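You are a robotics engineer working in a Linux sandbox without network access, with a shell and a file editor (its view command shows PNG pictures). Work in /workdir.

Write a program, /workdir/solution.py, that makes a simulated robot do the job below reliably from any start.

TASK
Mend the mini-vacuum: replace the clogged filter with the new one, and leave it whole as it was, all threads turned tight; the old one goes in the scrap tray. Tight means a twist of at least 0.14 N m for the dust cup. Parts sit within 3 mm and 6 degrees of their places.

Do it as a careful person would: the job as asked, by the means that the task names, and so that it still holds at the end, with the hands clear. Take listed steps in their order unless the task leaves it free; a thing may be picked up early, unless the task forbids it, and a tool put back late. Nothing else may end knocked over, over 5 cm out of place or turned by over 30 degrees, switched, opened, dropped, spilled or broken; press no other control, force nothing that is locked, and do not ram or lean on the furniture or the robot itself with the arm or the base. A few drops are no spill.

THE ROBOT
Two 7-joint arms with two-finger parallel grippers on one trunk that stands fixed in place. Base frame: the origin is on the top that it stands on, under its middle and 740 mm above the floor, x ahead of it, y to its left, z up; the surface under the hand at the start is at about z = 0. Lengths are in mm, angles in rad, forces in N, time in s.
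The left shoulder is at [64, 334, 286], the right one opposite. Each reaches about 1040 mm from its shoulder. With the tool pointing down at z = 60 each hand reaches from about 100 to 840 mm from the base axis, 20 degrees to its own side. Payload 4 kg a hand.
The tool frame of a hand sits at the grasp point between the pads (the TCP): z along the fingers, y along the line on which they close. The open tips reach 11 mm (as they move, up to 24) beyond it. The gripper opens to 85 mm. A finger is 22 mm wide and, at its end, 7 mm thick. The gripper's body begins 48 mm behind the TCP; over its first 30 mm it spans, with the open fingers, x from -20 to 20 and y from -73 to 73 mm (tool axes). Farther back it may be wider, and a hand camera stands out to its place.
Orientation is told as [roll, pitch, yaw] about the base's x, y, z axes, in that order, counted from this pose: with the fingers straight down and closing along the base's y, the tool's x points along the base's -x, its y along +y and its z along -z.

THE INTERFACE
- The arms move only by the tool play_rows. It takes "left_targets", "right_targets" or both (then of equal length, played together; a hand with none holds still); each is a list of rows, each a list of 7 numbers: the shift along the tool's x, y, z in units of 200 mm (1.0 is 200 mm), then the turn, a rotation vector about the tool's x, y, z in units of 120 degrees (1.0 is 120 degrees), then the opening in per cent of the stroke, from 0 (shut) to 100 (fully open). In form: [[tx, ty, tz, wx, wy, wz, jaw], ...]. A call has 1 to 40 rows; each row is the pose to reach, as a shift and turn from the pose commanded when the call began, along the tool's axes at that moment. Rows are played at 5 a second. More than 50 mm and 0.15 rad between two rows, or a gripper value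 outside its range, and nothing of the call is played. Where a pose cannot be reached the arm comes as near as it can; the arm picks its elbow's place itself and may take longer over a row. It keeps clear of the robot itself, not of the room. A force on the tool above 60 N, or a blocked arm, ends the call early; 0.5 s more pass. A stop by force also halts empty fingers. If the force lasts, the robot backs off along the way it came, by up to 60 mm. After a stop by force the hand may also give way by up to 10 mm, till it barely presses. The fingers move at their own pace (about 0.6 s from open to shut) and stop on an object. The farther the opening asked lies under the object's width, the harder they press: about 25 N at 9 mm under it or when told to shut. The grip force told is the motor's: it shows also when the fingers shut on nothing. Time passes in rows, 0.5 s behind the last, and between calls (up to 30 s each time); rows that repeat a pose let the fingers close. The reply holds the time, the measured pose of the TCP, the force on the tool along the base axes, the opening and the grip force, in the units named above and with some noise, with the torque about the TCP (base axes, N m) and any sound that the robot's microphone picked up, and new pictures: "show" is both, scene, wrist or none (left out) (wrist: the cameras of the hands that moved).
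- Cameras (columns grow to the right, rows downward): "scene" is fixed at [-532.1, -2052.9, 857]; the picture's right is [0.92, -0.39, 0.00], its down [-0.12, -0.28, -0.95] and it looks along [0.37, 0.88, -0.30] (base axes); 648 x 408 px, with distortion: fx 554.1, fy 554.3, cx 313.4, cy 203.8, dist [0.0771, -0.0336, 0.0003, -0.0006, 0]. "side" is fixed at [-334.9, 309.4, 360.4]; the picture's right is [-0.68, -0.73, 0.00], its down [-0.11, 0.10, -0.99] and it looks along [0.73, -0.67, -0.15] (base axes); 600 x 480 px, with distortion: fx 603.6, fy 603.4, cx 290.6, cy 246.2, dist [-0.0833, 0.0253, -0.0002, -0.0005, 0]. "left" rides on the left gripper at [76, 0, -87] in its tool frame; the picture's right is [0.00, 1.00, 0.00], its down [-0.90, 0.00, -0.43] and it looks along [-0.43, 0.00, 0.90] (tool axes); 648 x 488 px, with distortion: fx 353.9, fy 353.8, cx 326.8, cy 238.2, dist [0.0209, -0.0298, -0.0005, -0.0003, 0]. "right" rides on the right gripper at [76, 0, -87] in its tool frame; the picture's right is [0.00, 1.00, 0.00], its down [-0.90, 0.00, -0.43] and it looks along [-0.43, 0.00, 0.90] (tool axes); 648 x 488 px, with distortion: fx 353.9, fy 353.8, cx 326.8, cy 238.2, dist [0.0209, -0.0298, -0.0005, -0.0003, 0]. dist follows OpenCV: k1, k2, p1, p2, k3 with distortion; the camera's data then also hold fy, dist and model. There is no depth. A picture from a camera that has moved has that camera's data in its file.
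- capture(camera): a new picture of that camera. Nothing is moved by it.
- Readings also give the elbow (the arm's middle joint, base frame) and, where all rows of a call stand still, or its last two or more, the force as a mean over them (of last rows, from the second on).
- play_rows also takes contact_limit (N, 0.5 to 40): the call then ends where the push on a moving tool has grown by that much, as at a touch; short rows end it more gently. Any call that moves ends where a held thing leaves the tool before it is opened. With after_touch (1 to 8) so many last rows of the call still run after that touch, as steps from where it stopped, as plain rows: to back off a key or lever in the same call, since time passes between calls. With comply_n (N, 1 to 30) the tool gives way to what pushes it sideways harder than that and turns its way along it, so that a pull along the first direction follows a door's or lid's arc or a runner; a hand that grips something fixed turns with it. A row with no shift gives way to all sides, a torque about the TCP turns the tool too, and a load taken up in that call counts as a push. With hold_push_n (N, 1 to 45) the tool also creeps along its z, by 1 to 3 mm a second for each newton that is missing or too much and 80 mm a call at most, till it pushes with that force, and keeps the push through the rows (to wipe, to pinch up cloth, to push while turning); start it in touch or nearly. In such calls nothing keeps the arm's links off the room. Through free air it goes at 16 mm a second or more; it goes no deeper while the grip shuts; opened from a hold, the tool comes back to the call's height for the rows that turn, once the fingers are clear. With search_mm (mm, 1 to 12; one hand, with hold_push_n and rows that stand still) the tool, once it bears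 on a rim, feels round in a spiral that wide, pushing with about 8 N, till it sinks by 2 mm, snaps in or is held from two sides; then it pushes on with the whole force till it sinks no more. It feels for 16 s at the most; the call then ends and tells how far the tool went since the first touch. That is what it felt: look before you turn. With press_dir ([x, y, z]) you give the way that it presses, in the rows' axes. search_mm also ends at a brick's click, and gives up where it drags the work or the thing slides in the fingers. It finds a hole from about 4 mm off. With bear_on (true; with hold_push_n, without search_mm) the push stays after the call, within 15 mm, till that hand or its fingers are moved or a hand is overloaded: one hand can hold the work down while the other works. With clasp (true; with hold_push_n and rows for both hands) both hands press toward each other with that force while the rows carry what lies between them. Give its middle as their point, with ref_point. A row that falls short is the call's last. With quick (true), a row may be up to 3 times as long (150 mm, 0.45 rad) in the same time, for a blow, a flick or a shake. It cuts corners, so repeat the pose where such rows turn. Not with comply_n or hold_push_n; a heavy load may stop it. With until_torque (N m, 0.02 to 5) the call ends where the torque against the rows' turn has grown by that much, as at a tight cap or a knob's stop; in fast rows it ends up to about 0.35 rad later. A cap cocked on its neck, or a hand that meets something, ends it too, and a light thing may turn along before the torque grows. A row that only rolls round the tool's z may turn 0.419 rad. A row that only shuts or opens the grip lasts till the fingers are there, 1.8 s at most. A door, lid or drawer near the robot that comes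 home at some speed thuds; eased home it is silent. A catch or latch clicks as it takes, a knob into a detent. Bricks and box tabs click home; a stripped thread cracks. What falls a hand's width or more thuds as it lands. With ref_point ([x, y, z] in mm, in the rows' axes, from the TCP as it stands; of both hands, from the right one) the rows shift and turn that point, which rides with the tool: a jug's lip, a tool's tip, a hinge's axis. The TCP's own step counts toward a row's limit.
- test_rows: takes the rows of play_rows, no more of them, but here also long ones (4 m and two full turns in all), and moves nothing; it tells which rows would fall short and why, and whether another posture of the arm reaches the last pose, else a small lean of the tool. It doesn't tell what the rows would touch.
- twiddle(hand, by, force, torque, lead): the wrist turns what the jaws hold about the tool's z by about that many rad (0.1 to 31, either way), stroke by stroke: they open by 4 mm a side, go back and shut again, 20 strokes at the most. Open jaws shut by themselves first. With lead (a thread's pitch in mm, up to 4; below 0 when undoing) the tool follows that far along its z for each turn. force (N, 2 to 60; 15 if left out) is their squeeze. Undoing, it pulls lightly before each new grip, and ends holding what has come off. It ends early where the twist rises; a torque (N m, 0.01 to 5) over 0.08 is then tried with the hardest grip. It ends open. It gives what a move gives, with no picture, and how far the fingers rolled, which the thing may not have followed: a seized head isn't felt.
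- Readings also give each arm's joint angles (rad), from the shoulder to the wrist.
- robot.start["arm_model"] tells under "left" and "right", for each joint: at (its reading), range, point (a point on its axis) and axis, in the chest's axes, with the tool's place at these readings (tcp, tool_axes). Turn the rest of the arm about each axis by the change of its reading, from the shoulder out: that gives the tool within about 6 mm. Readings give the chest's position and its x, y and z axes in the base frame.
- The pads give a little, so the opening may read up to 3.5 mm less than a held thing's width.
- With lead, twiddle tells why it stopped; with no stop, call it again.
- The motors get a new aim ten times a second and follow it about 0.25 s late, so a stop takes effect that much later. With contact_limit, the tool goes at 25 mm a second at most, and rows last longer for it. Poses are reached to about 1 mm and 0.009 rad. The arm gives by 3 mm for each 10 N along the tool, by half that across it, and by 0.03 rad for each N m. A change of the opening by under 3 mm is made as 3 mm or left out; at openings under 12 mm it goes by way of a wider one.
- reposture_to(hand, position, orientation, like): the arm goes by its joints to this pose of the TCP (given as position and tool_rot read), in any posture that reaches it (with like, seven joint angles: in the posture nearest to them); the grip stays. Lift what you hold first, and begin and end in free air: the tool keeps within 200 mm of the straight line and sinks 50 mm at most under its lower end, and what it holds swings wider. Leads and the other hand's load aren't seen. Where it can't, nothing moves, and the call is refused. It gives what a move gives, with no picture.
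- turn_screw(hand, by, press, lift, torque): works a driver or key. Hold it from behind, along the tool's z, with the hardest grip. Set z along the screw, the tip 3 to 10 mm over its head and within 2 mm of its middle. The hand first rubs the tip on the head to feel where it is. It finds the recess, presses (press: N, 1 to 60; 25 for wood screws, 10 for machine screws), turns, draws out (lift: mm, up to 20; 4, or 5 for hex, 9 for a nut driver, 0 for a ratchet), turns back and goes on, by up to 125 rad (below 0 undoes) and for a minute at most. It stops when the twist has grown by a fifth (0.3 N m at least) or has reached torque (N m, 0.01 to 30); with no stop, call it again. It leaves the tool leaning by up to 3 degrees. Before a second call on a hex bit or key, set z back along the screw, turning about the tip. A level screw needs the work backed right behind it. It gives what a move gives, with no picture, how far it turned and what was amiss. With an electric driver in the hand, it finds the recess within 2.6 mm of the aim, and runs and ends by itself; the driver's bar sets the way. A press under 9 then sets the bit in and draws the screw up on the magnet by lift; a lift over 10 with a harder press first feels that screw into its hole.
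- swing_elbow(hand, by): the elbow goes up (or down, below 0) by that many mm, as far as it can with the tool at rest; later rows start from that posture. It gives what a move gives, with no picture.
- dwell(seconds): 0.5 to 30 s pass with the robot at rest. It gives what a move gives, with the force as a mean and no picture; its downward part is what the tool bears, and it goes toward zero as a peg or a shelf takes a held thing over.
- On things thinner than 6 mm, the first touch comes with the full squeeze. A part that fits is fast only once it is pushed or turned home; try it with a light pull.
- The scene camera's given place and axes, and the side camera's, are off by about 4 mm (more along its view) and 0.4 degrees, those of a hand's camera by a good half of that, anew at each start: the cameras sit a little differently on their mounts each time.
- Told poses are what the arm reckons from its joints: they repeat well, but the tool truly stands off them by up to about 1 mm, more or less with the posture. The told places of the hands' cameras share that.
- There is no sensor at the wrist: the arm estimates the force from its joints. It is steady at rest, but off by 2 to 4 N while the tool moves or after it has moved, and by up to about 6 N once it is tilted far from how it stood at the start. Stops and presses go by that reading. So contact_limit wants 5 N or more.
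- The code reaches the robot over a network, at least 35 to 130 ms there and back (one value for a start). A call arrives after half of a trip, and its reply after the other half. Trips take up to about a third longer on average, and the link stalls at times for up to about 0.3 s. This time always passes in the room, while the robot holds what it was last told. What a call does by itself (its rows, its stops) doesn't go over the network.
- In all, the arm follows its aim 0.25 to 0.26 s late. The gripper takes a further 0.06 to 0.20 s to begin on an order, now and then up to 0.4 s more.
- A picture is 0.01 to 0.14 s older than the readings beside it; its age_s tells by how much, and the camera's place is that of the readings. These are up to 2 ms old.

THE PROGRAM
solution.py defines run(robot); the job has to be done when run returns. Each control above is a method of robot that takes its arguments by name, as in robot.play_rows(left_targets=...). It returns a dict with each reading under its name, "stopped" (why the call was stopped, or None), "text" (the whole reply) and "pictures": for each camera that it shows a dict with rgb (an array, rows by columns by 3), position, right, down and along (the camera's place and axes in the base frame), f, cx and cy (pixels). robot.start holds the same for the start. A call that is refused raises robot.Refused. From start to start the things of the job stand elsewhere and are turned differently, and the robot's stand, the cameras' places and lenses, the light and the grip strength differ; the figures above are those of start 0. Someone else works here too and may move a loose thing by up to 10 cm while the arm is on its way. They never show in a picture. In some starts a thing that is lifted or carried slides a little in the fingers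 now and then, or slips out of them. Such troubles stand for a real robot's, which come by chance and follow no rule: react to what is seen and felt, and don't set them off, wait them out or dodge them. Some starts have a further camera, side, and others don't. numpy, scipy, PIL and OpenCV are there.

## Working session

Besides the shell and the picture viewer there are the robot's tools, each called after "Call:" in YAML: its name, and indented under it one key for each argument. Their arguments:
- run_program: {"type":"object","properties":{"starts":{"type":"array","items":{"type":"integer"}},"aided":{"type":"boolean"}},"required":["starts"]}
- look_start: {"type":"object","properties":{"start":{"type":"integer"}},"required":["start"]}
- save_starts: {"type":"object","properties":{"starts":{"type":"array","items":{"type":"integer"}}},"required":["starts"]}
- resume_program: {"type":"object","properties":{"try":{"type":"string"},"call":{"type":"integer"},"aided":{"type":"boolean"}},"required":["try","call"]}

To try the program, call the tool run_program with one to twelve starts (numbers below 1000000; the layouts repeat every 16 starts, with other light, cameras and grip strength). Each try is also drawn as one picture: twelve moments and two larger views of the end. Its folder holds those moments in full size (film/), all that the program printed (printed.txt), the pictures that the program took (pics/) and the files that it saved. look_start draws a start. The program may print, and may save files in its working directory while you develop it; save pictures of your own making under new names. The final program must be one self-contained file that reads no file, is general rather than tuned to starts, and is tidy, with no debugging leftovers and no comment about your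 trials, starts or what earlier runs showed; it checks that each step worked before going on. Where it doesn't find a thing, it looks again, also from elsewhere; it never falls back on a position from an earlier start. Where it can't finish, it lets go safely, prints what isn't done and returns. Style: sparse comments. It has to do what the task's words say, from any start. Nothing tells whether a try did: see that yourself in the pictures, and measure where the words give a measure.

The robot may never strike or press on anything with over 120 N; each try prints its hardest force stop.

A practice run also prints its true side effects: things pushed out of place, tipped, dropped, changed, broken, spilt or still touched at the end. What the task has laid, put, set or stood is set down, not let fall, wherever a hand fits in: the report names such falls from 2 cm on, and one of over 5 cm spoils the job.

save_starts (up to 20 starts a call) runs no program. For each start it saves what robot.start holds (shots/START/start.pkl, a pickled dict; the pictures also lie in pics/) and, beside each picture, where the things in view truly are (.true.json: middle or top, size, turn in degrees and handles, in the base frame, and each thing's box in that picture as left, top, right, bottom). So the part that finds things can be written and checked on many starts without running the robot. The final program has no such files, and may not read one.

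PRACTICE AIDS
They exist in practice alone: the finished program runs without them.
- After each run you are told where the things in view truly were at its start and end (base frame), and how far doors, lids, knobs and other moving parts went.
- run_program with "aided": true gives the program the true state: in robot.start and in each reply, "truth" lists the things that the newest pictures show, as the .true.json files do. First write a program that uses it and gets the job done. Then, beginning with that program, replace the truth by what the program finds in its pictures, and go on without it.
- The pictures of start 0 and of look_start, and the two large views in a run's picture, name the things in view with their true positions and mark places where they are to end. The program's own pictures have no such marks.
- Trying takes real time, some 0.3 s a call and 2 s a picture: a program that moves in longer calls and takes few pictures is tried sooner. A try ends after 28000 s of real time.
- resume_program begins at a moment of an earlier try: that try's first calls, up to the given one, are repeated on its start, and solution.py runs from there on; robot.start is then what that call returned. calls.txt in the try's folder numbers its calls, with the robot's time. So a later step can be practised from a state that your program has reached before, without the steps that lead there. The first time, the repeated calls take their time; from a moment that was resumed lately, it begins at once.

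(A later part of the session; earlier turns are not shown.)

```bash
cd /workdir; ls; wc -l src/*.py
```

```text
build.sh
ex.py
lib0.py
pics
runs
shots
solution.py
src
start0
tools
view
  285 src/core.py
   87 src/dev.py
   35 src/exp.py
   94 src/eyes.py
  547 src/job.py
   81 src/parts.py
  189 src/plan.py
  258 src/sight.py
   24 src/truth_eyes.py
 1600 total
```

```bash
cd /workdir; cat src/job.py
```

```text
WORK_AREA = np.array([290.0, -250.0])
HOLD_HEIGHT, HOLD_TILT, HOLD_SHORT = 102.0, -78 * DEG, 7.0
THREAD = 2 * np.pi * TURNS
TORQUE = 0.25
LIGHT_GRIP = 32.5
# The way of the sleeve's mouth over the filter's cap: offset toward its low side, height and lean.
HOOK = [(3, 10, 0.3), (3, 2, 0.3), (1, 0.5, 0.3), (-1, 0, 0.3), (-1, -3, 0.15), (-0.7, -6, 0), (0, -20, 0)]


class Job(Planner):
    def __init__(self, robot):
        super().__init__(robot)
        self.gate = self.gape = self.mishaps = 0
        self.waiting = self.left_gate = None

    # ---- moving

    def travel(self, hand, goal, then=None):
        """Go to a pose by a clear way, if the arm can, and can go on from there to a further pose."""
        load = self.held.load(*self.in_hand) if self.held and hand is self.right else None
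        for _, poses in zip(range(5), routes(hand, goal, self.solids(hand), load)):
            if hand.can_follow(poses if then is None else np.vstack([poses, hand.line(goal, then)])):
                if hand is self.right:
                    self.gate = 0
                stop = hand.play(poses)
                self.check_held()
                if stop:
                    raise Trouble(f"the {hand.side} arm was stopped on its way: {stop}")
                hand.reckon()
                return True
        return False

    def go_above(self, poses, cost, sighting=False):
        """Go above the best of these poses that can be reached; for sighting, so that the camera sees past the load."""
        cost = cost.copy()
        for _ in range(8):
            if not np.isfinite(cost).any():
                break
            best = poses[np.argmin(cost)]
            aside = np.interp(best[4], [-0.87, 0, 0.87], [65, 32, -22]) + 1.3 * (self.held.radius - 17) if sighting else 0
            gate = shifted(best, GATE * UP + aside * level(best[3]))
            if self.travel(self.right, gate, then=best):
                self.gate = gate[2]
                return best
            cost += 2 * np.exp(-np.linalg.norm((poses - best) / [30, 30, 30, 0.4, 0.2], axis=1))
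            cost[(poses == best).all(1)] = np.inf
        raise Trouble("there is no clear way for the right hand")

    def rise(self):
        if self.right.aim[2] < self.gate - 1:
            self.right.move(raised(self.right.aim, self.gate - self.right.aim[2]), step=12)
            self.right.reckon()
        self.check_held()

    def check_held(self):
        if self.held and not self.right.holds():
            self.lose_held()

    def lose_held(self):
        part, self.held = self.held, None
        part.place, part.foot = None, self.right.pose[:3]
        raise Trouble(f"the {part.name} slipped out of the fingers")

    # ---- looking

    def overview(self, centre):
        """Views of a place from high up and from four sides."""
        hand, views = self.right, []
        reach = centre - hand.shoulder[:2]
        yaws = np.arctan2(reach[1], reach[0]) + np.array([40, 130, 220, 310]) * DEG
        poses = hand.unwound(np.c_[np.r_[centre, 380] - 80 * level(yaws), yaws, np.zeros(4)])
        hand.jaw = hand.jaw if self.held else 85
        for pose in poses[::-1 if hand.posture(hand.aim)[4] > 0 else 1]:
            if self.travel(hand, pose):
                views.append(self.eyes.shot())
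        return self.eyes.develop(views) if len(views) > 1 else []

    def rounds(self, centre):
        """Overviews of a place, then of the places round it."""
        for shift in ((0, 0), (0, -130), (0, 130), (130, 0), (-100, 0)):
            views = self.overview(centre + shift)
            if views:
                yield centre + shift, views

    def survey(self):
        cup, eyes = self.cup, self.eyes
        for centre, views in self.rounds(WORK_AREA):
            cup.foot = search(views, cup.look, grid(centre, 250, 5, cup.seat), UP)[0]
            if cup.foot is not None and eyes.calibrate(views, cup) > 0.42:
                break
        else:
            raise Trouble("the vacuum is not to be seen")
        self.stand = cup.foot[:2]
        if np.linalg.norm(self.stand - centre) > 120:
            centre, views = self.stand, self.overview(self.stand) or views
        self.settle(cup, cup.foot, UP)
        close = []
        for roll in (1.6, -0.5, -2.6):
            self.go_above(*self.wound(roll))
            close.append(eyes.look())
        eyes.calibrate(views + close, cup)
        self.stand, eyes.table_views = cup.foot[:2], views
        for part in (cup, self.shroud, self.sleeve, self.old):
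            self.settle(part, np.r_[self.stand, part.seat], UP)
        self.tray = eyes.find_tray(views, centre)
        if self.tray is None:
            self.seek_tray()
        if not self.find(self.new, views, centre):
            self.seek(self.new)

    def seek_tray(self):
        for centre, views in self.rounds(self.stand):
            self.tray = self.eyes.find_tray(views, centre)
            if self.tray is not None:
                return
        raise Trouble("the scrap tray is not to be seen")

    def find(self, part, views, centre):
        """Search views for a part, however it has come to rest."""
        screens, found = self.things([part]), []
        for feet, ups in self.resting(part, centre):
            found.append(search(views, part.look, feet, ups, part.length / 2, screens))
            if part.foot is None and found[0][2] > 0.62:
                break
        else:
            found.append(search(views, part.look, *self.perching(part), part.length / 2, screens, free=True))
        foot, axis, score = max(found, key=lambda placement: placement[2])
        if 0.25 < score < 0.62:
            askew = fit(views, part.look, foot, axis, 6 * np.eye(3), 0.25 * across(axis), foot + part.length / 2 * axis, screens)
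            if askew[2] > score + 0.1:
                foot, axis, score = askew
        if score > 0.42:
            self.settle(part, foot, axis)
        return score > 0.42

    def seek(self, part):
        last = self.stand if part.foot is None else part.foot[:2]
        for centre, views in self.rounds(self.stand + np.clip((last - self.stand) / 2, -60, 60)):
            tray = self.eyes.find_tray(views, centre)
            self.tray = self.tray if tray is None else tray
            if self.find(part, views, centre):
                return
        raise Stranded(f"the {part.name} is not to be seen")

    def locate(self, part, views, height=0.0):
        """Make sure that a part is about where it is believed to be, to within this height, and note just where."""
        shifts = np.diag([6, 6, height]) if height else 6 * LEVEL
        turns = [0.12 * UP] if abs(part.axis[2]) < 0.9 else []
        foot, axis, score = fit(views, part.look, part.foot, part.axis, shifts, turns, part.middle, self.things([part]))
        if score < 0.4:
            part.place = None
            raise Trouble(f"the {part.name} is not where it was")
        self.settle(part, foot, axis)

    def watch_held(self):
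        """See how the part sits in the fingers."""
        part, view = self.held, self.eyes.look()
        look = sleeve_look(self.right.opening) if part is self.sleeve else part.look
        self.in_hand, score = self.eyes.in_hand(view, look, self.in_hand)
        if score < 0.3 and self.right.jaw:
            self.lose_held()
        part.foot, part.axis = view.tcp + view.tool @ self.in_hand[0], view.tool @ self.in_hand[1]
        return view

    def sight_seat(self, view):
        """The middle of the part that the held one goes over, and that of its seat."""
        below = {self.sleeve: self.new, self.shroud: self.sleeve, self.cup: self.shroud}.get(self.held)
        if self.held in (self.new, self.shroud):
            foot, _, score = fit([view], MOTOR_LOOK, np.r_[self.stand, 0], UP, np.diag([4, 4, 3]),
                                 screens=self.things(motor=False))
            self.stand = foot[:2] if score > 0.4 else self.stand
        if below is None:
            return self.stand, self.stand
        self.locate(below, [view], 3)
        if below.place != STAND:
            raise Trouble(f"the {below.name} is not in its seat")
        return below.foot[:2], self.stand if self.held is self.shroud else below.foot[:2]

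    # ---- the left hand

    def ready_left(self):
        """Bend the left wrist over, so that it can grip from the side with its camera on top."""
        left = self.left
        if not self.travel(left, left.unwound([440, 230, 450, 165 * DEG, -30 * DEG])):
            raise Trouble("the left arm cannot get out of the way")
        self.waiting = left.unwound([530, 190, 440, 160 * DEG, HOLD_TILT])
        turn = Rotation.from_matrix(axes(self.waiting) @ DOWNWARD).as_euler("xyz")
        left.call("reposture_to", position=self.waiting[:3].tolist(), orientation=turn.tolist(),
                  like=[0.25, 0.1, 0.0, 2.2, 0.2, -0.8, 0.0])

    def hold_motor(self):
        if self.left_gate is not None:
            return
        left = self.left
        poses = left.unwound(spread(np.r_[self.stand, HOLD_HEIGHT], np.arange(40, 125, 5) * DEG, [HOLD_TILT]))
        ahead = axes(poses)[:, :, 2]
        poses[:, :3] -= HOLD_SHORT * ahead
        gates = poses - np.c_[40 * ahead - 45 * UP, np.zeros((len(poses), 2))]
        solids = self.solids(left, [part for part in self.parts if part.place == STAND], other_arm=False, motor=False)
        room = np.min([clearance(left, poses + share * (gates - poses), 85, solids) for share in (0, 0.5, 1)], 0)
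        cost = left.strain(poses) + np.exp(-room / 8) + (poses[:, 3] - 70 * DEG) ** 2
        for best in np.argsort(cost)[:4]:
            if room[best] > -2 and self.travel(left, gates[best], then=poses[best]):
                break
        else:
            raise Trouble("the left hand cannot get at the motor unit")
        self.left_gate = gates[best]
        if left.move(poses[best], step=5, rest=1, contact_limit=10):
            raise Trouble("the left hand met something beside the motor unit")
        left.trim(poses[best])
        if abs(left.grip(0) - 55) > 4:
            raise Trouble("the left hand has not got hold of the motor unit")

    def release_motor(self):
        if self.left_gate is not None:
            gate, self.left_gate = self.left_gate, None
            self.left.grip(85)
            self.left.move(gate, step=15)
            self.travel(self.left, self.waiting)

    # ---- the right hand

    def approach(self, part, plan):
        """Bring the open fingers round a part, looking twice on the way, as it may be moved meanwhile."""
        right = self.right
        right.jaw = self.gape = part.gape
        for _ in range(4):
            pose = self.go_above(*plan())
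            for height in (42, 0):
                middle, axis = part.middle, part.axis
                self.locate(part, [self.eyes.look()])
                if np.linalg.norm(part.middle - middle) > 5 or part.axis @ axis < 0.997:
                    break
                pose = shifted(pose, part.middle - middle)
                if right.move(raised(pose, height), step=5, contact_limit=9):
                    raise Trouble(f"the fingers met something beside the {part.name}")
            else:
                return
            self.rise()
        raise Trouble(f"the {part.name} does not stay put")

    def grip_lightly(self):
        """The foam squashes in a grip, and has to stay nearly round to go over the filter."""
        for _ in range(5):
            if self.right.grip(LIGHT_GRIP) > LIGHT_GRIP - 0.6:
                return
            self.right.grip(42)
        raise Trouble("the foam sleeve gets squashed")

    def grasp(self, part, plan, lightly=False):
        right = self.right
        self.approach(part, plan)
        self.grip_lightly() if lightly else right.grip(0)
        if not (16 if part is self.sleeve else 2 * part.radius - 5) < right.opening < 2 * part.radius + 5:
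            part.place = None
            raise Trouble(f"the fingers missed the {part.name}")
        foot, axis = (part.foot - right.pose[:3]) @ right.rotation, part.axis @ right.rotation
        self.held, self.in_hand = part, (foot * [1, 0, 1], unit(axis * [1, 0, 1]))
        part.place, part.spin = HAND, part.spin - right.pose[3]

    def comes_free(self):
        stop = self.right.move(raised(self.right.aim, 15), step=5, contact_limit=12)
        self.check_held()
        return not stop

    def lift(self):
        if not self.comes_free():
            name = self.held.name
            self.let_go()
            raise Trouble(f"the {name} is stuck")
        self.rise()
        self.watch_held()

    def let_go(self):
        part, right = self.held, self.right
        part.spin += right.pose[3]
        foot, axis = right.pose[:3] + right.rotation @ self.in_hand[0], right.rotation @ self.in_hand[1]
        right.grip(part.gape)
        self.held = None
        self.settle(part, foot, axis)
        self.rise()

    def lower(self, pose):
        """Set the held part down on the table or in the tray."""
        right = self.right
        if not right.move(raised(pose, 12), step=5, contact_limit=10):
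            right.move(raised(pose, -2 if right.jaw else -8), step=2, contact_limit=6)
        self.check_held()
        return right.pose[2] - pose[2] < 9

    def upright_at(self, centre, height, lean=0.0):
        """The pose that has the foot of the held part there, at the hand's present yaw."""
        return carrying(np.r_[centre, height][None], self.right.aim[3:4], self.in_hand, lean)[0]

    def insert(self, entry, seat):
        """Lower the held part over what stands on the motor unit and into its seat, feeling for it at the end."""
        part, right = self.held, self.right
        home = self.upright_at(seat, part.seat)
        if tip_height(home, right.opening) < NECK - 1:
            return False
        way = [(seat, NECK)] if part is self.new else [(entry, 184), (entry, 152), (seat, NECK + 5)]
        clear, *way = (self.upright_at(centre, height) for centre, height in way)
        right.move(raised(home, GATE), rest=1)
        if right.move(clear, step=5, rest=1, contact_limit=10):
            return False
        right.trim(clear)
        right.move(*way, raised(home, -6), step=3, contact_limit=6)
        for _ in range(2):
            self.check_held()
            if right.pose[2] - home[2] > 2.5:
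                right.play(np.array([right.aim] * 2), hold_push_n=8, search_mm=4, press_dir=(-UP @ right.rotation).tolist())
        self.check_held()
        return right.pose[2] - home[2] < 3.5

    def slip_over(self, centre):
        """Hook the sleeve over the filter's cap at a slant, which centres it, then straighten it and slide it down."""
        right, sleeve, cap = self.right, self.sleeve, self.new.seat + self.new.height
        ahead = level(right.aim[3])[:2]
        hooks = np.array([[self.upright_at(centre + side * out * ahead, cap + up, side * lean) for out, up, lean in HOOK]
                          for side in (1, -1)])
        clear, *way = hooks[np.argmin(self.rate_on_stand(sleeve, hooks[:, 0]))]
        right.move(raised(clear, 15), clear, step=8, rest=1)
        right.trim(clear)
        right.move(*way, step=2.5, turn=0.05, contact_limit=8)
        self.watch_held()
        if sleeve.foot[2] > cap - 8:
            return False
        home = raised(right.aim, sleeve.seat - sleeve.foot[2])
        right.move(raised(home, max(NECK + 1 - tip_height(home, right.opening), -1)), step=4, contact_limit=8)
        return right.pose[2] - home[2] < 15

    def fit_on(self):
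        part = self.held
        self.go_above(*self.placings(part, STAND, self.in_hand), sighting=True)
        entry, seat = self.sight_seat(self.watch_held())
        if not (self.slip_over(seat) if part is self.sleeve else self.insert(entry, seat)):
            raise Trouble(f"the {part.name} does not go home")
        self.let_go()
        part.foot, part.axis = np.r_[seat, part.seat], UP
        self.locate(part, [self.eyes.look()], 0 if part is self.cup else 9)

    def put(self, place):
        part = self.held
        planned = self.go_above(*self.placings(part, place, self.in_hand))
        foot, axis = planned[:3] + axes(planned) @ self.in_hand[0], axes(planned) @ self.in_hand[1]
        lean, spot = slant(self.in_hand) - planned[4], (foot + part.length / 2 * axis) * [1, 1, 0]
        view = self.watch_held()
        if place == TRAY:
            self.tray = self.eyes.check_tray(view, self.tray, part.solids())
            if self.tray is None:
                raise Trouble("the scrap tray is not where it was")
        pose = carrying(foot[None], planned[3:4], self.in_hand, lean)[0]
        if not ((place == TRAY or self.eyes.still_bare(view, spot, part.radius + 2, part.solids())) and self.lower(pose)):
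            self.taken_spots.append(cylinder(spot, 20, 60))
            raise Trouble(f"something is in the way of the {part.name}")
        self.let_go()
        part.foot, part.axis = foot, axis if abs(axis[2]) < 0.9 else np.sign(axis[2]) * UP
        self.locate(part, [self.eyes.look()])

    def set_aside(self):
        self.rise()
        self.put(TABLE if abs(slant(self.in_hand)) < 55 * DEG else FLAT)

    def advance(self, part, place):
        """Take a part to a place; one that has fallen over is first stood up, or laid so that it can be."""
        if part.axis[2] < 0.6 and place != TRAY:
            place = TABLE
        if np.isinf(self.choose_grasp(part, place)[1]).all():
            place = TABLE if part.axis[2] > 0.6 else FLAT
        self.grasp(part, lambda: self.choose_grasp(part, place), lightly=part is self.sleeve and place == STAND)
        self.lift()
        self.fit_on() if place == STAND else self.put(place)

    def recover(self, trouble):
        """After a mishap, get the right hand clear; gives up after many."""
        self.mishaps += 1
        if isinstance(trouble, Stranded) or self.mishaps > 10:
            raise trouble
        print(f"Trying again: {trouble}.")
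        if not self.held and self.gate:
            self.right.grip(self.gape)
        try:
            self.rise()
        except Trouble as further:
            self.recover(further)

    def arrange(self, *goals):
        """Bring parts to their places in this order, going back to any that turns out not to be there."""
        for _ in range(len(goals) + 20):
            try:
                if self.tray is None:
                    self.seek_tray()
                if self.held:
                    self.set_aside()
                self.release_motor()
                left = [(part, place) for part, place in goals if part.place != place]
                if not left:
                    return
                part, place = left[0]
                if part.place is None:
                    self.seek(part)
                else:
                    self.advance(part, place)
            except Trouble as trouble:
                self.recover(trouble)
        raise Stranded("the parts do not stay where they are put")

    # ---- the thread

    def wound(self, roll):
        """Poses on the cup in which the last joint stands near this angle."""
        poses, cost = self.grasps(self.cup)
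        return poses, np.where(np.isinf(cost), np.inf, abs(self.right.posture(poses)[4] - roll))

    def take_cup(self, roll):
        """Hold the motor unit and grip the cup on it."""
        self.hold_motor()
        self.grasp(self.cup, lambda: self.wound(roll))
        self.in_hand = self.in_hand[0], -UP

    def twist(self, angle, pitch, **options):
        """Turn the held cup about its axis, stroke by stroke; returns the angle turned."""
        cup, right, way, turned = self.cup, self.right, np.sign(angle), 0.0

        def helix(by, pitch):
            angles = np.linspace(0, by, int(abs(by) / 0.14) + 2)[1:]
            feet = cup.foot + angles[:, None] * pitch / (2 * np.pi) * UP
            return carrying(feet, right.aim[3] + angles, self.in_hand)

        while abs(angle - turned) > DEG:
            begin, room = right.aim[3], 2.7 - way * right.posture(right.aim)[4]
            if room < min(1, abs(angle - turned)):
                right.grip(68)
                right.play(helix(-way * min(5.4 - room, abs(angle - turned) + 1), 0))
                right.grip(0)
                cup.spin += begin - right.aim[3]
                continue
            stop = right.play(helix(way * min(room, abs(angle - turned)), pitch), **options)
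            turned += right.aim[3] - begin
            cup.foot = cup.foot + (right.aim[3] - begin) * pitch / (2 * np.pi) * UP
            if stop:
                break
        return turned

    def unscrew(self):
        """Ends with the cup free in the right hand, or fallen from it."""
        cup, angle = self.cup, THREAD + 50 * DEG
        while True:
            try:
                self.take_cup(-2.6)
                angle = max(angle - self.twist(angle, PITCH), np.pi)
                cup.seat = CUP_SEAT + PITCH * TURNS
                if not self.comes_free():
                    self.let_go()
                    self.settle(cup, np.r_[self.stand, cup.seat], UP)
                    raise Trouble("the dust cup is still on its thread")
                self.rise()
                self.watch_held()
                return
            except Trouble as trouble:
                self.recover(trouble)
                self.release_motor()
                if cup.place is None:
                    self.seek(cup)
                if cup.place != STAND:
                    return

    def screw_on(self):
        """Returns whether the thread ran its length and came tight."""
        cup, right = self.cup, self.right
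        self.take_cup(-2.6)
        cup.foot = cup.foot - UP
        # Turning back first lets the thread's fixed length end with the nozzle pointing as it did.
        self.twist((THREAD - 2 * DEG - cup.spin - right.pose[3]) % (2 * np.pi), 0)
        turned = -self.twist(45 * DEG - THREAD, PITCH, until_torque=0.3)
        reply = right.call("twiddle", by=14, force=25, lead=PITCH, torque=TORQUE)
        turned += reply["fingers rolled"]
        self.let_go()
        cup.seat, cup.spin = CUP_SEAT, 0.0
        self.settle(cup, np.r_[self.stand, cup.seat], UP)
        return "rose to the torque" in (reply["stopped"] or "") and turned > THREAD - 90 * DEG

    def close_up(self):
        cup = self.cup
        while True:
            self.arrange(*[(part, STAND) for part in (self.new, self.sleeve, self.shroud, cup)])
            try:
                tight = self.screw_on()
                self.release_motor()
                views = self.overview(self.stand)
                self.locate(cup, views, 6)
                if tight and cup.place == STAND:
                    return views
                self.settle(cup, np.r_[self.stand, cup.seat], UP)
                self.recover(Trouble("the dust cup has not come down tight"))
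                self.unscrew()
            except Trouble as trouble:
                self.recover(trouble)

    # ---- the job

    def mend(self):
        cup, shroud, sleeve, old, new = self.parts
        self.ready_left()
        self.survey()
        self.unscrew()
        self.arrange((cup, TABLE), (shroud, TABLE), (sleeve, TABLE), (old, TRAY))
        views = self.close_up()
        try:
            self.locate(old, views)
        except Trouble as trouble:
            self.recover(trouble)
        self.arrange((old, TRAY))
        self.retire()

    def retire(self):
        """Leave both hands empty, open and clear."""
        for step in (lambda: self.held and self.set_aside(), lambda: self.held and self.put_down_anyhow(), self.clear_right,
                     self.release_motor):
            try:
                step()
            except (Trouble, self.right.robot.Refused):
                pass

    def put_down_anyhow(self):
        self.right.move(raised(self.right.aim, 20 - self.right.aim[2]), step=4, contact_limit=6)
        self.let_go()

    def clear_right(self):
        if self.gate:
            self.right.grip(self.gape)
        self.gate = 330
        self.rise()


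def run(robot):
    job = Job(robot)
    try:
        job.mend()
        print("Done: the new filter is in, the dust cup is tight and the old filter is in the scrap tray.")
    except (Trouble, robot.Refused) as trouble:
        job.retire()
        print(f"Not finished, because {trouble}.")
        for part in job.parts:
            print(f"The {part.name} is at: {part.place or 'unknown'}.")
```

```bash
cd /workdir; cat src/core.py
```

```text
"""Replace the filter of the mini-vacuum.

The left hand keeps the motor unit from spinning, the right hand does the rest and looks with its camera.
A pose is (x, y, z, yaw, tilt): the jaws always close level, and a positive tilt swings the fingers toward yaw.
"""
from dataclasses import dataclass

import cv2
import numpy as np
from scipy.optimize import least_squares
from scipy.spatial.transform import Rotation

DEG = np.pi / 180
UP = np.array([0.0, 0.0, 1.0])
LEVEL = np.eye(3)[:2]
DOWNWARD = np.diag([-1.0, 1.0, -1.0])
UPPER_ARM, FOREARM, WRIST = 421.0, 314.0, 309.5
GATE = 85.0


class Trouble(Exception):
    """A step did not work."""


class Stranded(Trouble):
    """Trying again would not help."""


def wrap(angle):
    return (angle + np.pi) % (2 * np.pi) - np.pi


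def unit(v):
    return v / np.maximum(np.linalg.norm(v, axis=-1, keepdims=True), 1e-9)


def dot(a, b):
    return (a * b).sum(-1)


def level(angles):
    return np.stack([np.cos(angles), np.sin(angles), 0 * angles], -1)


def axes(pose):
    """Tool axes of poses, as columns."""
    c, s = np.cos(pose[..., 3]), np.sin(pose[..., 3])
    ct, st = np.cos(pose[..., 4]), np.sin(pose[..., 4])
    return np.stack([np.stack([-ct * c, -ct * s, -st], -1), np.stack([-s, c, 0 * s], -1),
                     np.stack([st * c, st * s, -ct], -1)], -1)


def shifted(pose, by):
    return pose + np.r_[by, 0, 0]


def raised(pose, by):
    return shifted(pose, by * UP)


def cylinder(foot, radius, height, axis=UP):
    def distance(p):
        along = (p - foot) @ axis
        across = np.sqrt(np.maximum(dot(p - foot, p - foot) - along ** 2, 0))
        return np.maximum(across - radius, np.maximum(along - height, -along))
    return distance


def block(middle, size, yaw=0.0, ramp=False, hollow=False):
    """A box on the table; a ramp rises along its x, a hollow one is only its walls."""
    c, s = np.cos(yaw), np.sin(yaw)

    def distance(p):
        dx, dy = p[..., 0] - middle[0], p[..., 1] - middle[1]
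        x, y = c * dx + s * dy, c * dy - s * dx
        side = np.maximum(abs(x) - size[0] / 2, abs(y) - size[1] / 2)
        gap = np.maximum(np.maximum(side, -side - 4) if hollow else side, p[..., 2] - size[2])
        if ramp:
            gap = np.maximum(gap, (p[..., 2] * size[0] - (x + size[0] / 2) * size[2]) / np.hypot(size[0], size[2]))
        return gap
    return distance


def balls(centres, radii):
    def distance(p):
        square = dot(p, p)[..., None] - 2 * p @ centres.T + dot(centres, centres)
        return (np.sqrt(np.maximum(square, 0)) - radii).min(-1)
    return distance


def fingertip(opening):
    return np.interp(opening, [0, 26, 56, 70, 85], [24, 23.5, 21, 17, 11])


def hand_balls(opening):
    """The gripper with its camera and wrist as balls (x, y, z, radius) in the tool frame."""
    half, tip = opening / 2, fingertip(opening)
    shape = [(0, 0, -85, 37), (50, 0, -102, 20), (-38, 0, -100, 25), (58, 0, -150, 26)]
    shape += [(x, 0, z, 16) for x in (73, 90) for z in (-91, -106)]
    shape += [(0, 0, z, 38) for z in (-115, -145, -175)] + [(0, 0, z, 44) for z in (-215, -260, -305)]
    for side in (-1, 1):
        shape += [(x, side * (half + 6), tip - back, 7.5) for x in (-5, 5) for back in (7, 18, 29)]
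        shape += [(0, side * (half + 14), tip - 47, 19), (0, side * (half / 2 + 36), tip - 72, 19),
                  (0, side * (half / 4 + 45), -80, 19), (56, side * 23, -150, 26), (22, side * 23, -150, 26)]
    return np.array(shape, float)


class Hand:
    """One arm: its readings, its reach and its moves."""

    def __init__(self, robot, side):
        self.robot, self.side = robot, side
        start = robot.start
        base = np.array(start["arm_model"][side]["point"][0]) + start["chest position"]
        self.shoulder = np.array([base[0], base[1], start["chest position"][2]])
        self.read(start)
        self.jaw = self.opening

    def read(self, reply, aim=None):
        """Take in a reply; aim is the pose commanded, if the call got there."""
        position = np.array(reply[self.side + "_position"], float)
        self.rotation = Rotation.from_euler("xyz", reply[self.side + "_tool_rot"]).as_matrix() @ DOWNWARD
        _, y, z = self.rotation.T
        yaw = np.arctan2(-y[0], y[1])
        self.pose = self.unwound(np.r_[position, yaw, np.arctan2(z[0] * np.cos(yaw) + z[1] * np.sin(yaw), -z[2])])
        self.opening = reply[self.side + "_opening"]
        self.aim = self.pose.copy() if aim is None else aim.copy()
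        self.aim_rotation = self.rotation if aim is None else axes(aim)

    def posture(self, pose):
        """Elbow, wrist and the wrist's three angles, with the elbow up."""
        tool = axes(pose)
        wrist = pose[..., :3] - WRIST * tool[..., 2]
        reach = wrist - self.shoulder
        span = np.linalg.norm(reach, axis=-1)
        out = unit(reach * [1, 1, 0])
        rise = np.arcsin(reach[..., 2] / span) + np.arccos(
            np.clip((UPPER_ARM ** 2 + span ** 2 - FOREARM ** 2) / (2 * UPPER_ARM * span), -1, 1))
        elbow = self.shoulder + UPPER_ARM * (np.cos(rise)[..., None] * out + np.sin(rise)[..., None] * UP)
        fore, level = unit(wrist - elbow), np.cross(UP, out)
        hinge = unit(np.cross(fore, tool[..., 2]) + 0.02 * level)
        bent_over = pose[..., 4] < -1 if self.side == "left" else dot(hinge, level) < 0
        hinge = hinge * np.where(bent_over, -1, 1)[..., None]
        swivel = np.arccos(np.clip(dot(hinge, level), -1, 1))
        bend = np.arccos(np.clip(dot(fore, tool[..., 2]), -1, 1))
        roll = np.arctan2(dot(np.cross(hinge, tool[..., 1]), tool[..., 2]), -dot(hinge, tool[..., 1]))
        rough = pose[..., 3] - np.arctan2(out[..., 1], out[..., 0]) - np.pi
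        return elbow, wrist, swivel, bend, rough + wrap(roll - rough)

    def unwound(self, poses):
        """The same poses with the yaw that the last joint reaches them at."""
        poses = np.array(poses, float)
        roll = self.posture(poses)[4]
        poses[..., 3] += wrap(roll) - roll
        return poses

    def strain(self, poses):
        """How awkward poses are for the arm; infinite where it cannot take them."""
        _, wrist, swivel, bend, roll = self.posture(poses)
        span = np.linalg.norm(wrist - self.shoulder, axis=-1)
        cost = 0.1 * roll ** 2 + np.maximum(abs(roll) - 2, 0) * 3 + np.maximum(285 - span, 0) / 25
        if self.side == "right":
            cost += swivel ** 2 * np.where(bend < 0.6, 2, 0.5)
        return np.where((span > 254) & (span < 715) & (bend < 1.95) & (abs(roll) < 2.85), cost, np.inf)

    def body(self, poses, opening, load=None):
        """Centres and radii of the balls that make up forearm, hand and load."""
        shape = hand_balls(opening)
        if load is not None:
            shape = np.vstack([shape, load])
        centres = poses[..., None, :3] + shape[:, :3] @ np.swapaxes(axes(poses), -1, -2)
        elbow, wrist = self.posture(poses)[:2]
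        links = [wrist + (elbow - wrist) * share for share in (0.2, 0.4, 0.6, 0.8, 1.0)]
        return np.concatenate([centres, np.stack(links, -2)], -2), np.r_[shape[:, 3], [48] * len(links)]

    def rows(self, poses, jaw):
        turns = Rotation.from_matrix(self.aim_rotation.T @ axes(poses)).as_rotvec()
        for before, turn in zip(turns, turns[1:]):
            if np.linalg.norm(turn - before) > np.pi:
                turn -= 2 * np.pi * unit(turn)
        shifts = (poses[:, :3] - self.aim[:3]) @ self.aim_rotation / 200
        return np.c_[shifts, turns / (120 * DEG), np.full(len(poses), min(jaw / 0.85, 100))].tolist()

    def holds(self):
        return self.opening > 8

    def play(self, poses, jaw=None, **options):
        """Play poses as rows; returns why they were cut short, or None."""
        self.jaw = self.jaw if jaw is None else jaw
        while len(poses):
            batch = poses[:40]
            reply = self.robot.play_rows(**{self.side + "_targets": self.rows(batch, self.jaw)}, **options)
            stop = reply["stopped"] or ("out of reach" if "out of reach" in reply["text"] else None)
            self.read(reply, None if stop or "hold_push_n" in options else batch[-1])
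            if stop and not ("left the tool" in stop and self.holds()):
                return stop
            done = np.linalg.norm((batch - self.pose) * [1, 1, 1, 200, 200], axis=1).argmin() + 1 if stop else 40
            poses = poses[done:]
        return None

    def move(self, *stops, step=30.0, turn=0.13, rest=0, **options):
        """Go straight from stop to stop."""
        poses = []
        for a, b in zip((self.aim,) + stops, stops):
            count = int(max(1, np.ceil(np.linalg.norm((b - a)[:3]) / step), np.ceil(np.hypot(*(b - a)[3:]) / turn)))
            poses += list(np.linspace(a, b, count + 1)[1:])
        return self.play(np.array(poses + [stops[-1]] * rest), **options)

    def reckon(self):
        """In free air the reading tells what is commanded, which is not known well after a stop or a push."""
        shift = self.pose - self.aim
        turn = Rotation.from_matrix(self.aim_rotation.T @ self.rotation).as_rotvec()
        self.aim = self.aim + shift * np.clip(np.linalg.norm(shift[:3]) / 2, 0.3, 1)
        turn *= np.clip(np.linalg.norm(turn) / 0.02, 0.3, 1)
        self.aim_rotation = self.aim_rotation @ Rotation.from_rotvec(turn).as_matrix()

    def trim(self, pose):
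        """In free air, take out the error that is left at a pose."""
        if np.linalg.norm(self.pose[:3] - pose[:3]) > 0.8:
            self.reckon()
            self.move(pose, rest=1)

    def grip(self, jaw):
        self.play(self.aim[None], jaw)
        return self.opening

    def call(self, name, **arguments):
        reply = getattr(self.robot, name)(hand=self.side, **arguments)
        self.read(reply)
        return reply

    def can_follow(self, poses):
        some = poses[np.unique(np.linspace(0, len(poses) - 1, 40).round().astype(int))]
        reply = self.robot.test_rows(**{self.side + "_targets": self.rows(some, self.jaw)})
        return "fall short" not in reply["text"]

    def line(self, a, b):
        """Poses from a to b, swinging round the arm's own base."""
        ends = np.array([a, b], float)
        reach = ends[:, :2] - self.shoulder[:2]
        ends[:, 0], ends[:, 1] = np.hypot(*reach.T), np.arctan2(reach[:, 1], reach[:, 0])
        change = ends[1] - ends[0]
        length = np.linalg.norm([change[0], change[1] * ends[:, 0].max(), change[2]])
        count = int(max(1, np.ceil(length / 28), np.ceil(np.hypot(*change[3:]) / 0.13)))
        poses = ends[0] + np.arange(1, count + 1)[:, None] / count * change
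        poses[:, :2] = self.shoulder[:2] + poses[:, :1] * np.c_[np.cos(poses[:, 1]), np.sin(poses[:, 1])]
        return poses


def clearance(hand, poses, opening, solids, load=None):
    """Least distance from the arm at each pose to the solids and the table."""
    centres, radii = hand.body(poses, opening, load)
    least = (centres[..., 2] - radii).min(-1) + 3
    for solid in solids:
        least = np.minimum(least, (solid(centres) - radii).min(-1))
    return least


def routes(hand, goal, solids, load=None):
    """Clear ways for the hand to a pose, low and short ones first."""
    start = hand.aim
    opening = max(hand.jaw, hand.opening)
    at_ends = clearance(hand, np.array([start, goal]), opening, solids, load) - 1.5
    ways = [[]] if np.linalg.norm((goal - start)[:2]) < 80 or min(start[2], goal[2]) > 190 else []
    for height in (190, 230, 270, 320, 370, 420):
        ups = []
        for end in (start, goal):
            rise, back = max(height - end[2], 0), -axes(end)[:, 2]
            ups.append([raised(end, rise)] + ([shifted(end, back * rise / back[2])] if 0.4 < back[2] < 0.99 else []))
        ways += [[a, b] for a in ups[0] for b in ups[1]]
    dice = np.random.default_rng(0)
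    for _ in range(150):
        via = (start + goal) / 2 + dice.normal(size=5) * [90, 90, 0, 0.6, 0.2]
        via[2] = dice.uniform(250, 450)
        lift = dice.uniform(0, 1, 2) * np.maximum(via[2] - [start[2], goal[2]], 0)
        ways.append([raised(start, lift[0]), via, raised(goal, lift[1])])
    for margin in (25, 12):
        for way in ways:
            stops = [start] + way + [goal]
            poses = np.vstack([hand.line(a, b) for a, b in zip(stops, stops[1:]) if abs(a - b).max() > 1e-6] or [goal])
            away = [np.linalg.norm(poses[:, :3] - end[:3], axis=1) for end in (start, goal)]
            need = np.minimum(margin, np.minimum(at_ends[0] + away[0] / 8, at_ends[1] + away[1] / 8))
            if np.isfinite(hand.strain(poses[away[0] > 20])).all() and (
                    clearance(hand, poses, opening, solids, load) >= need).all():
                yield poses
```

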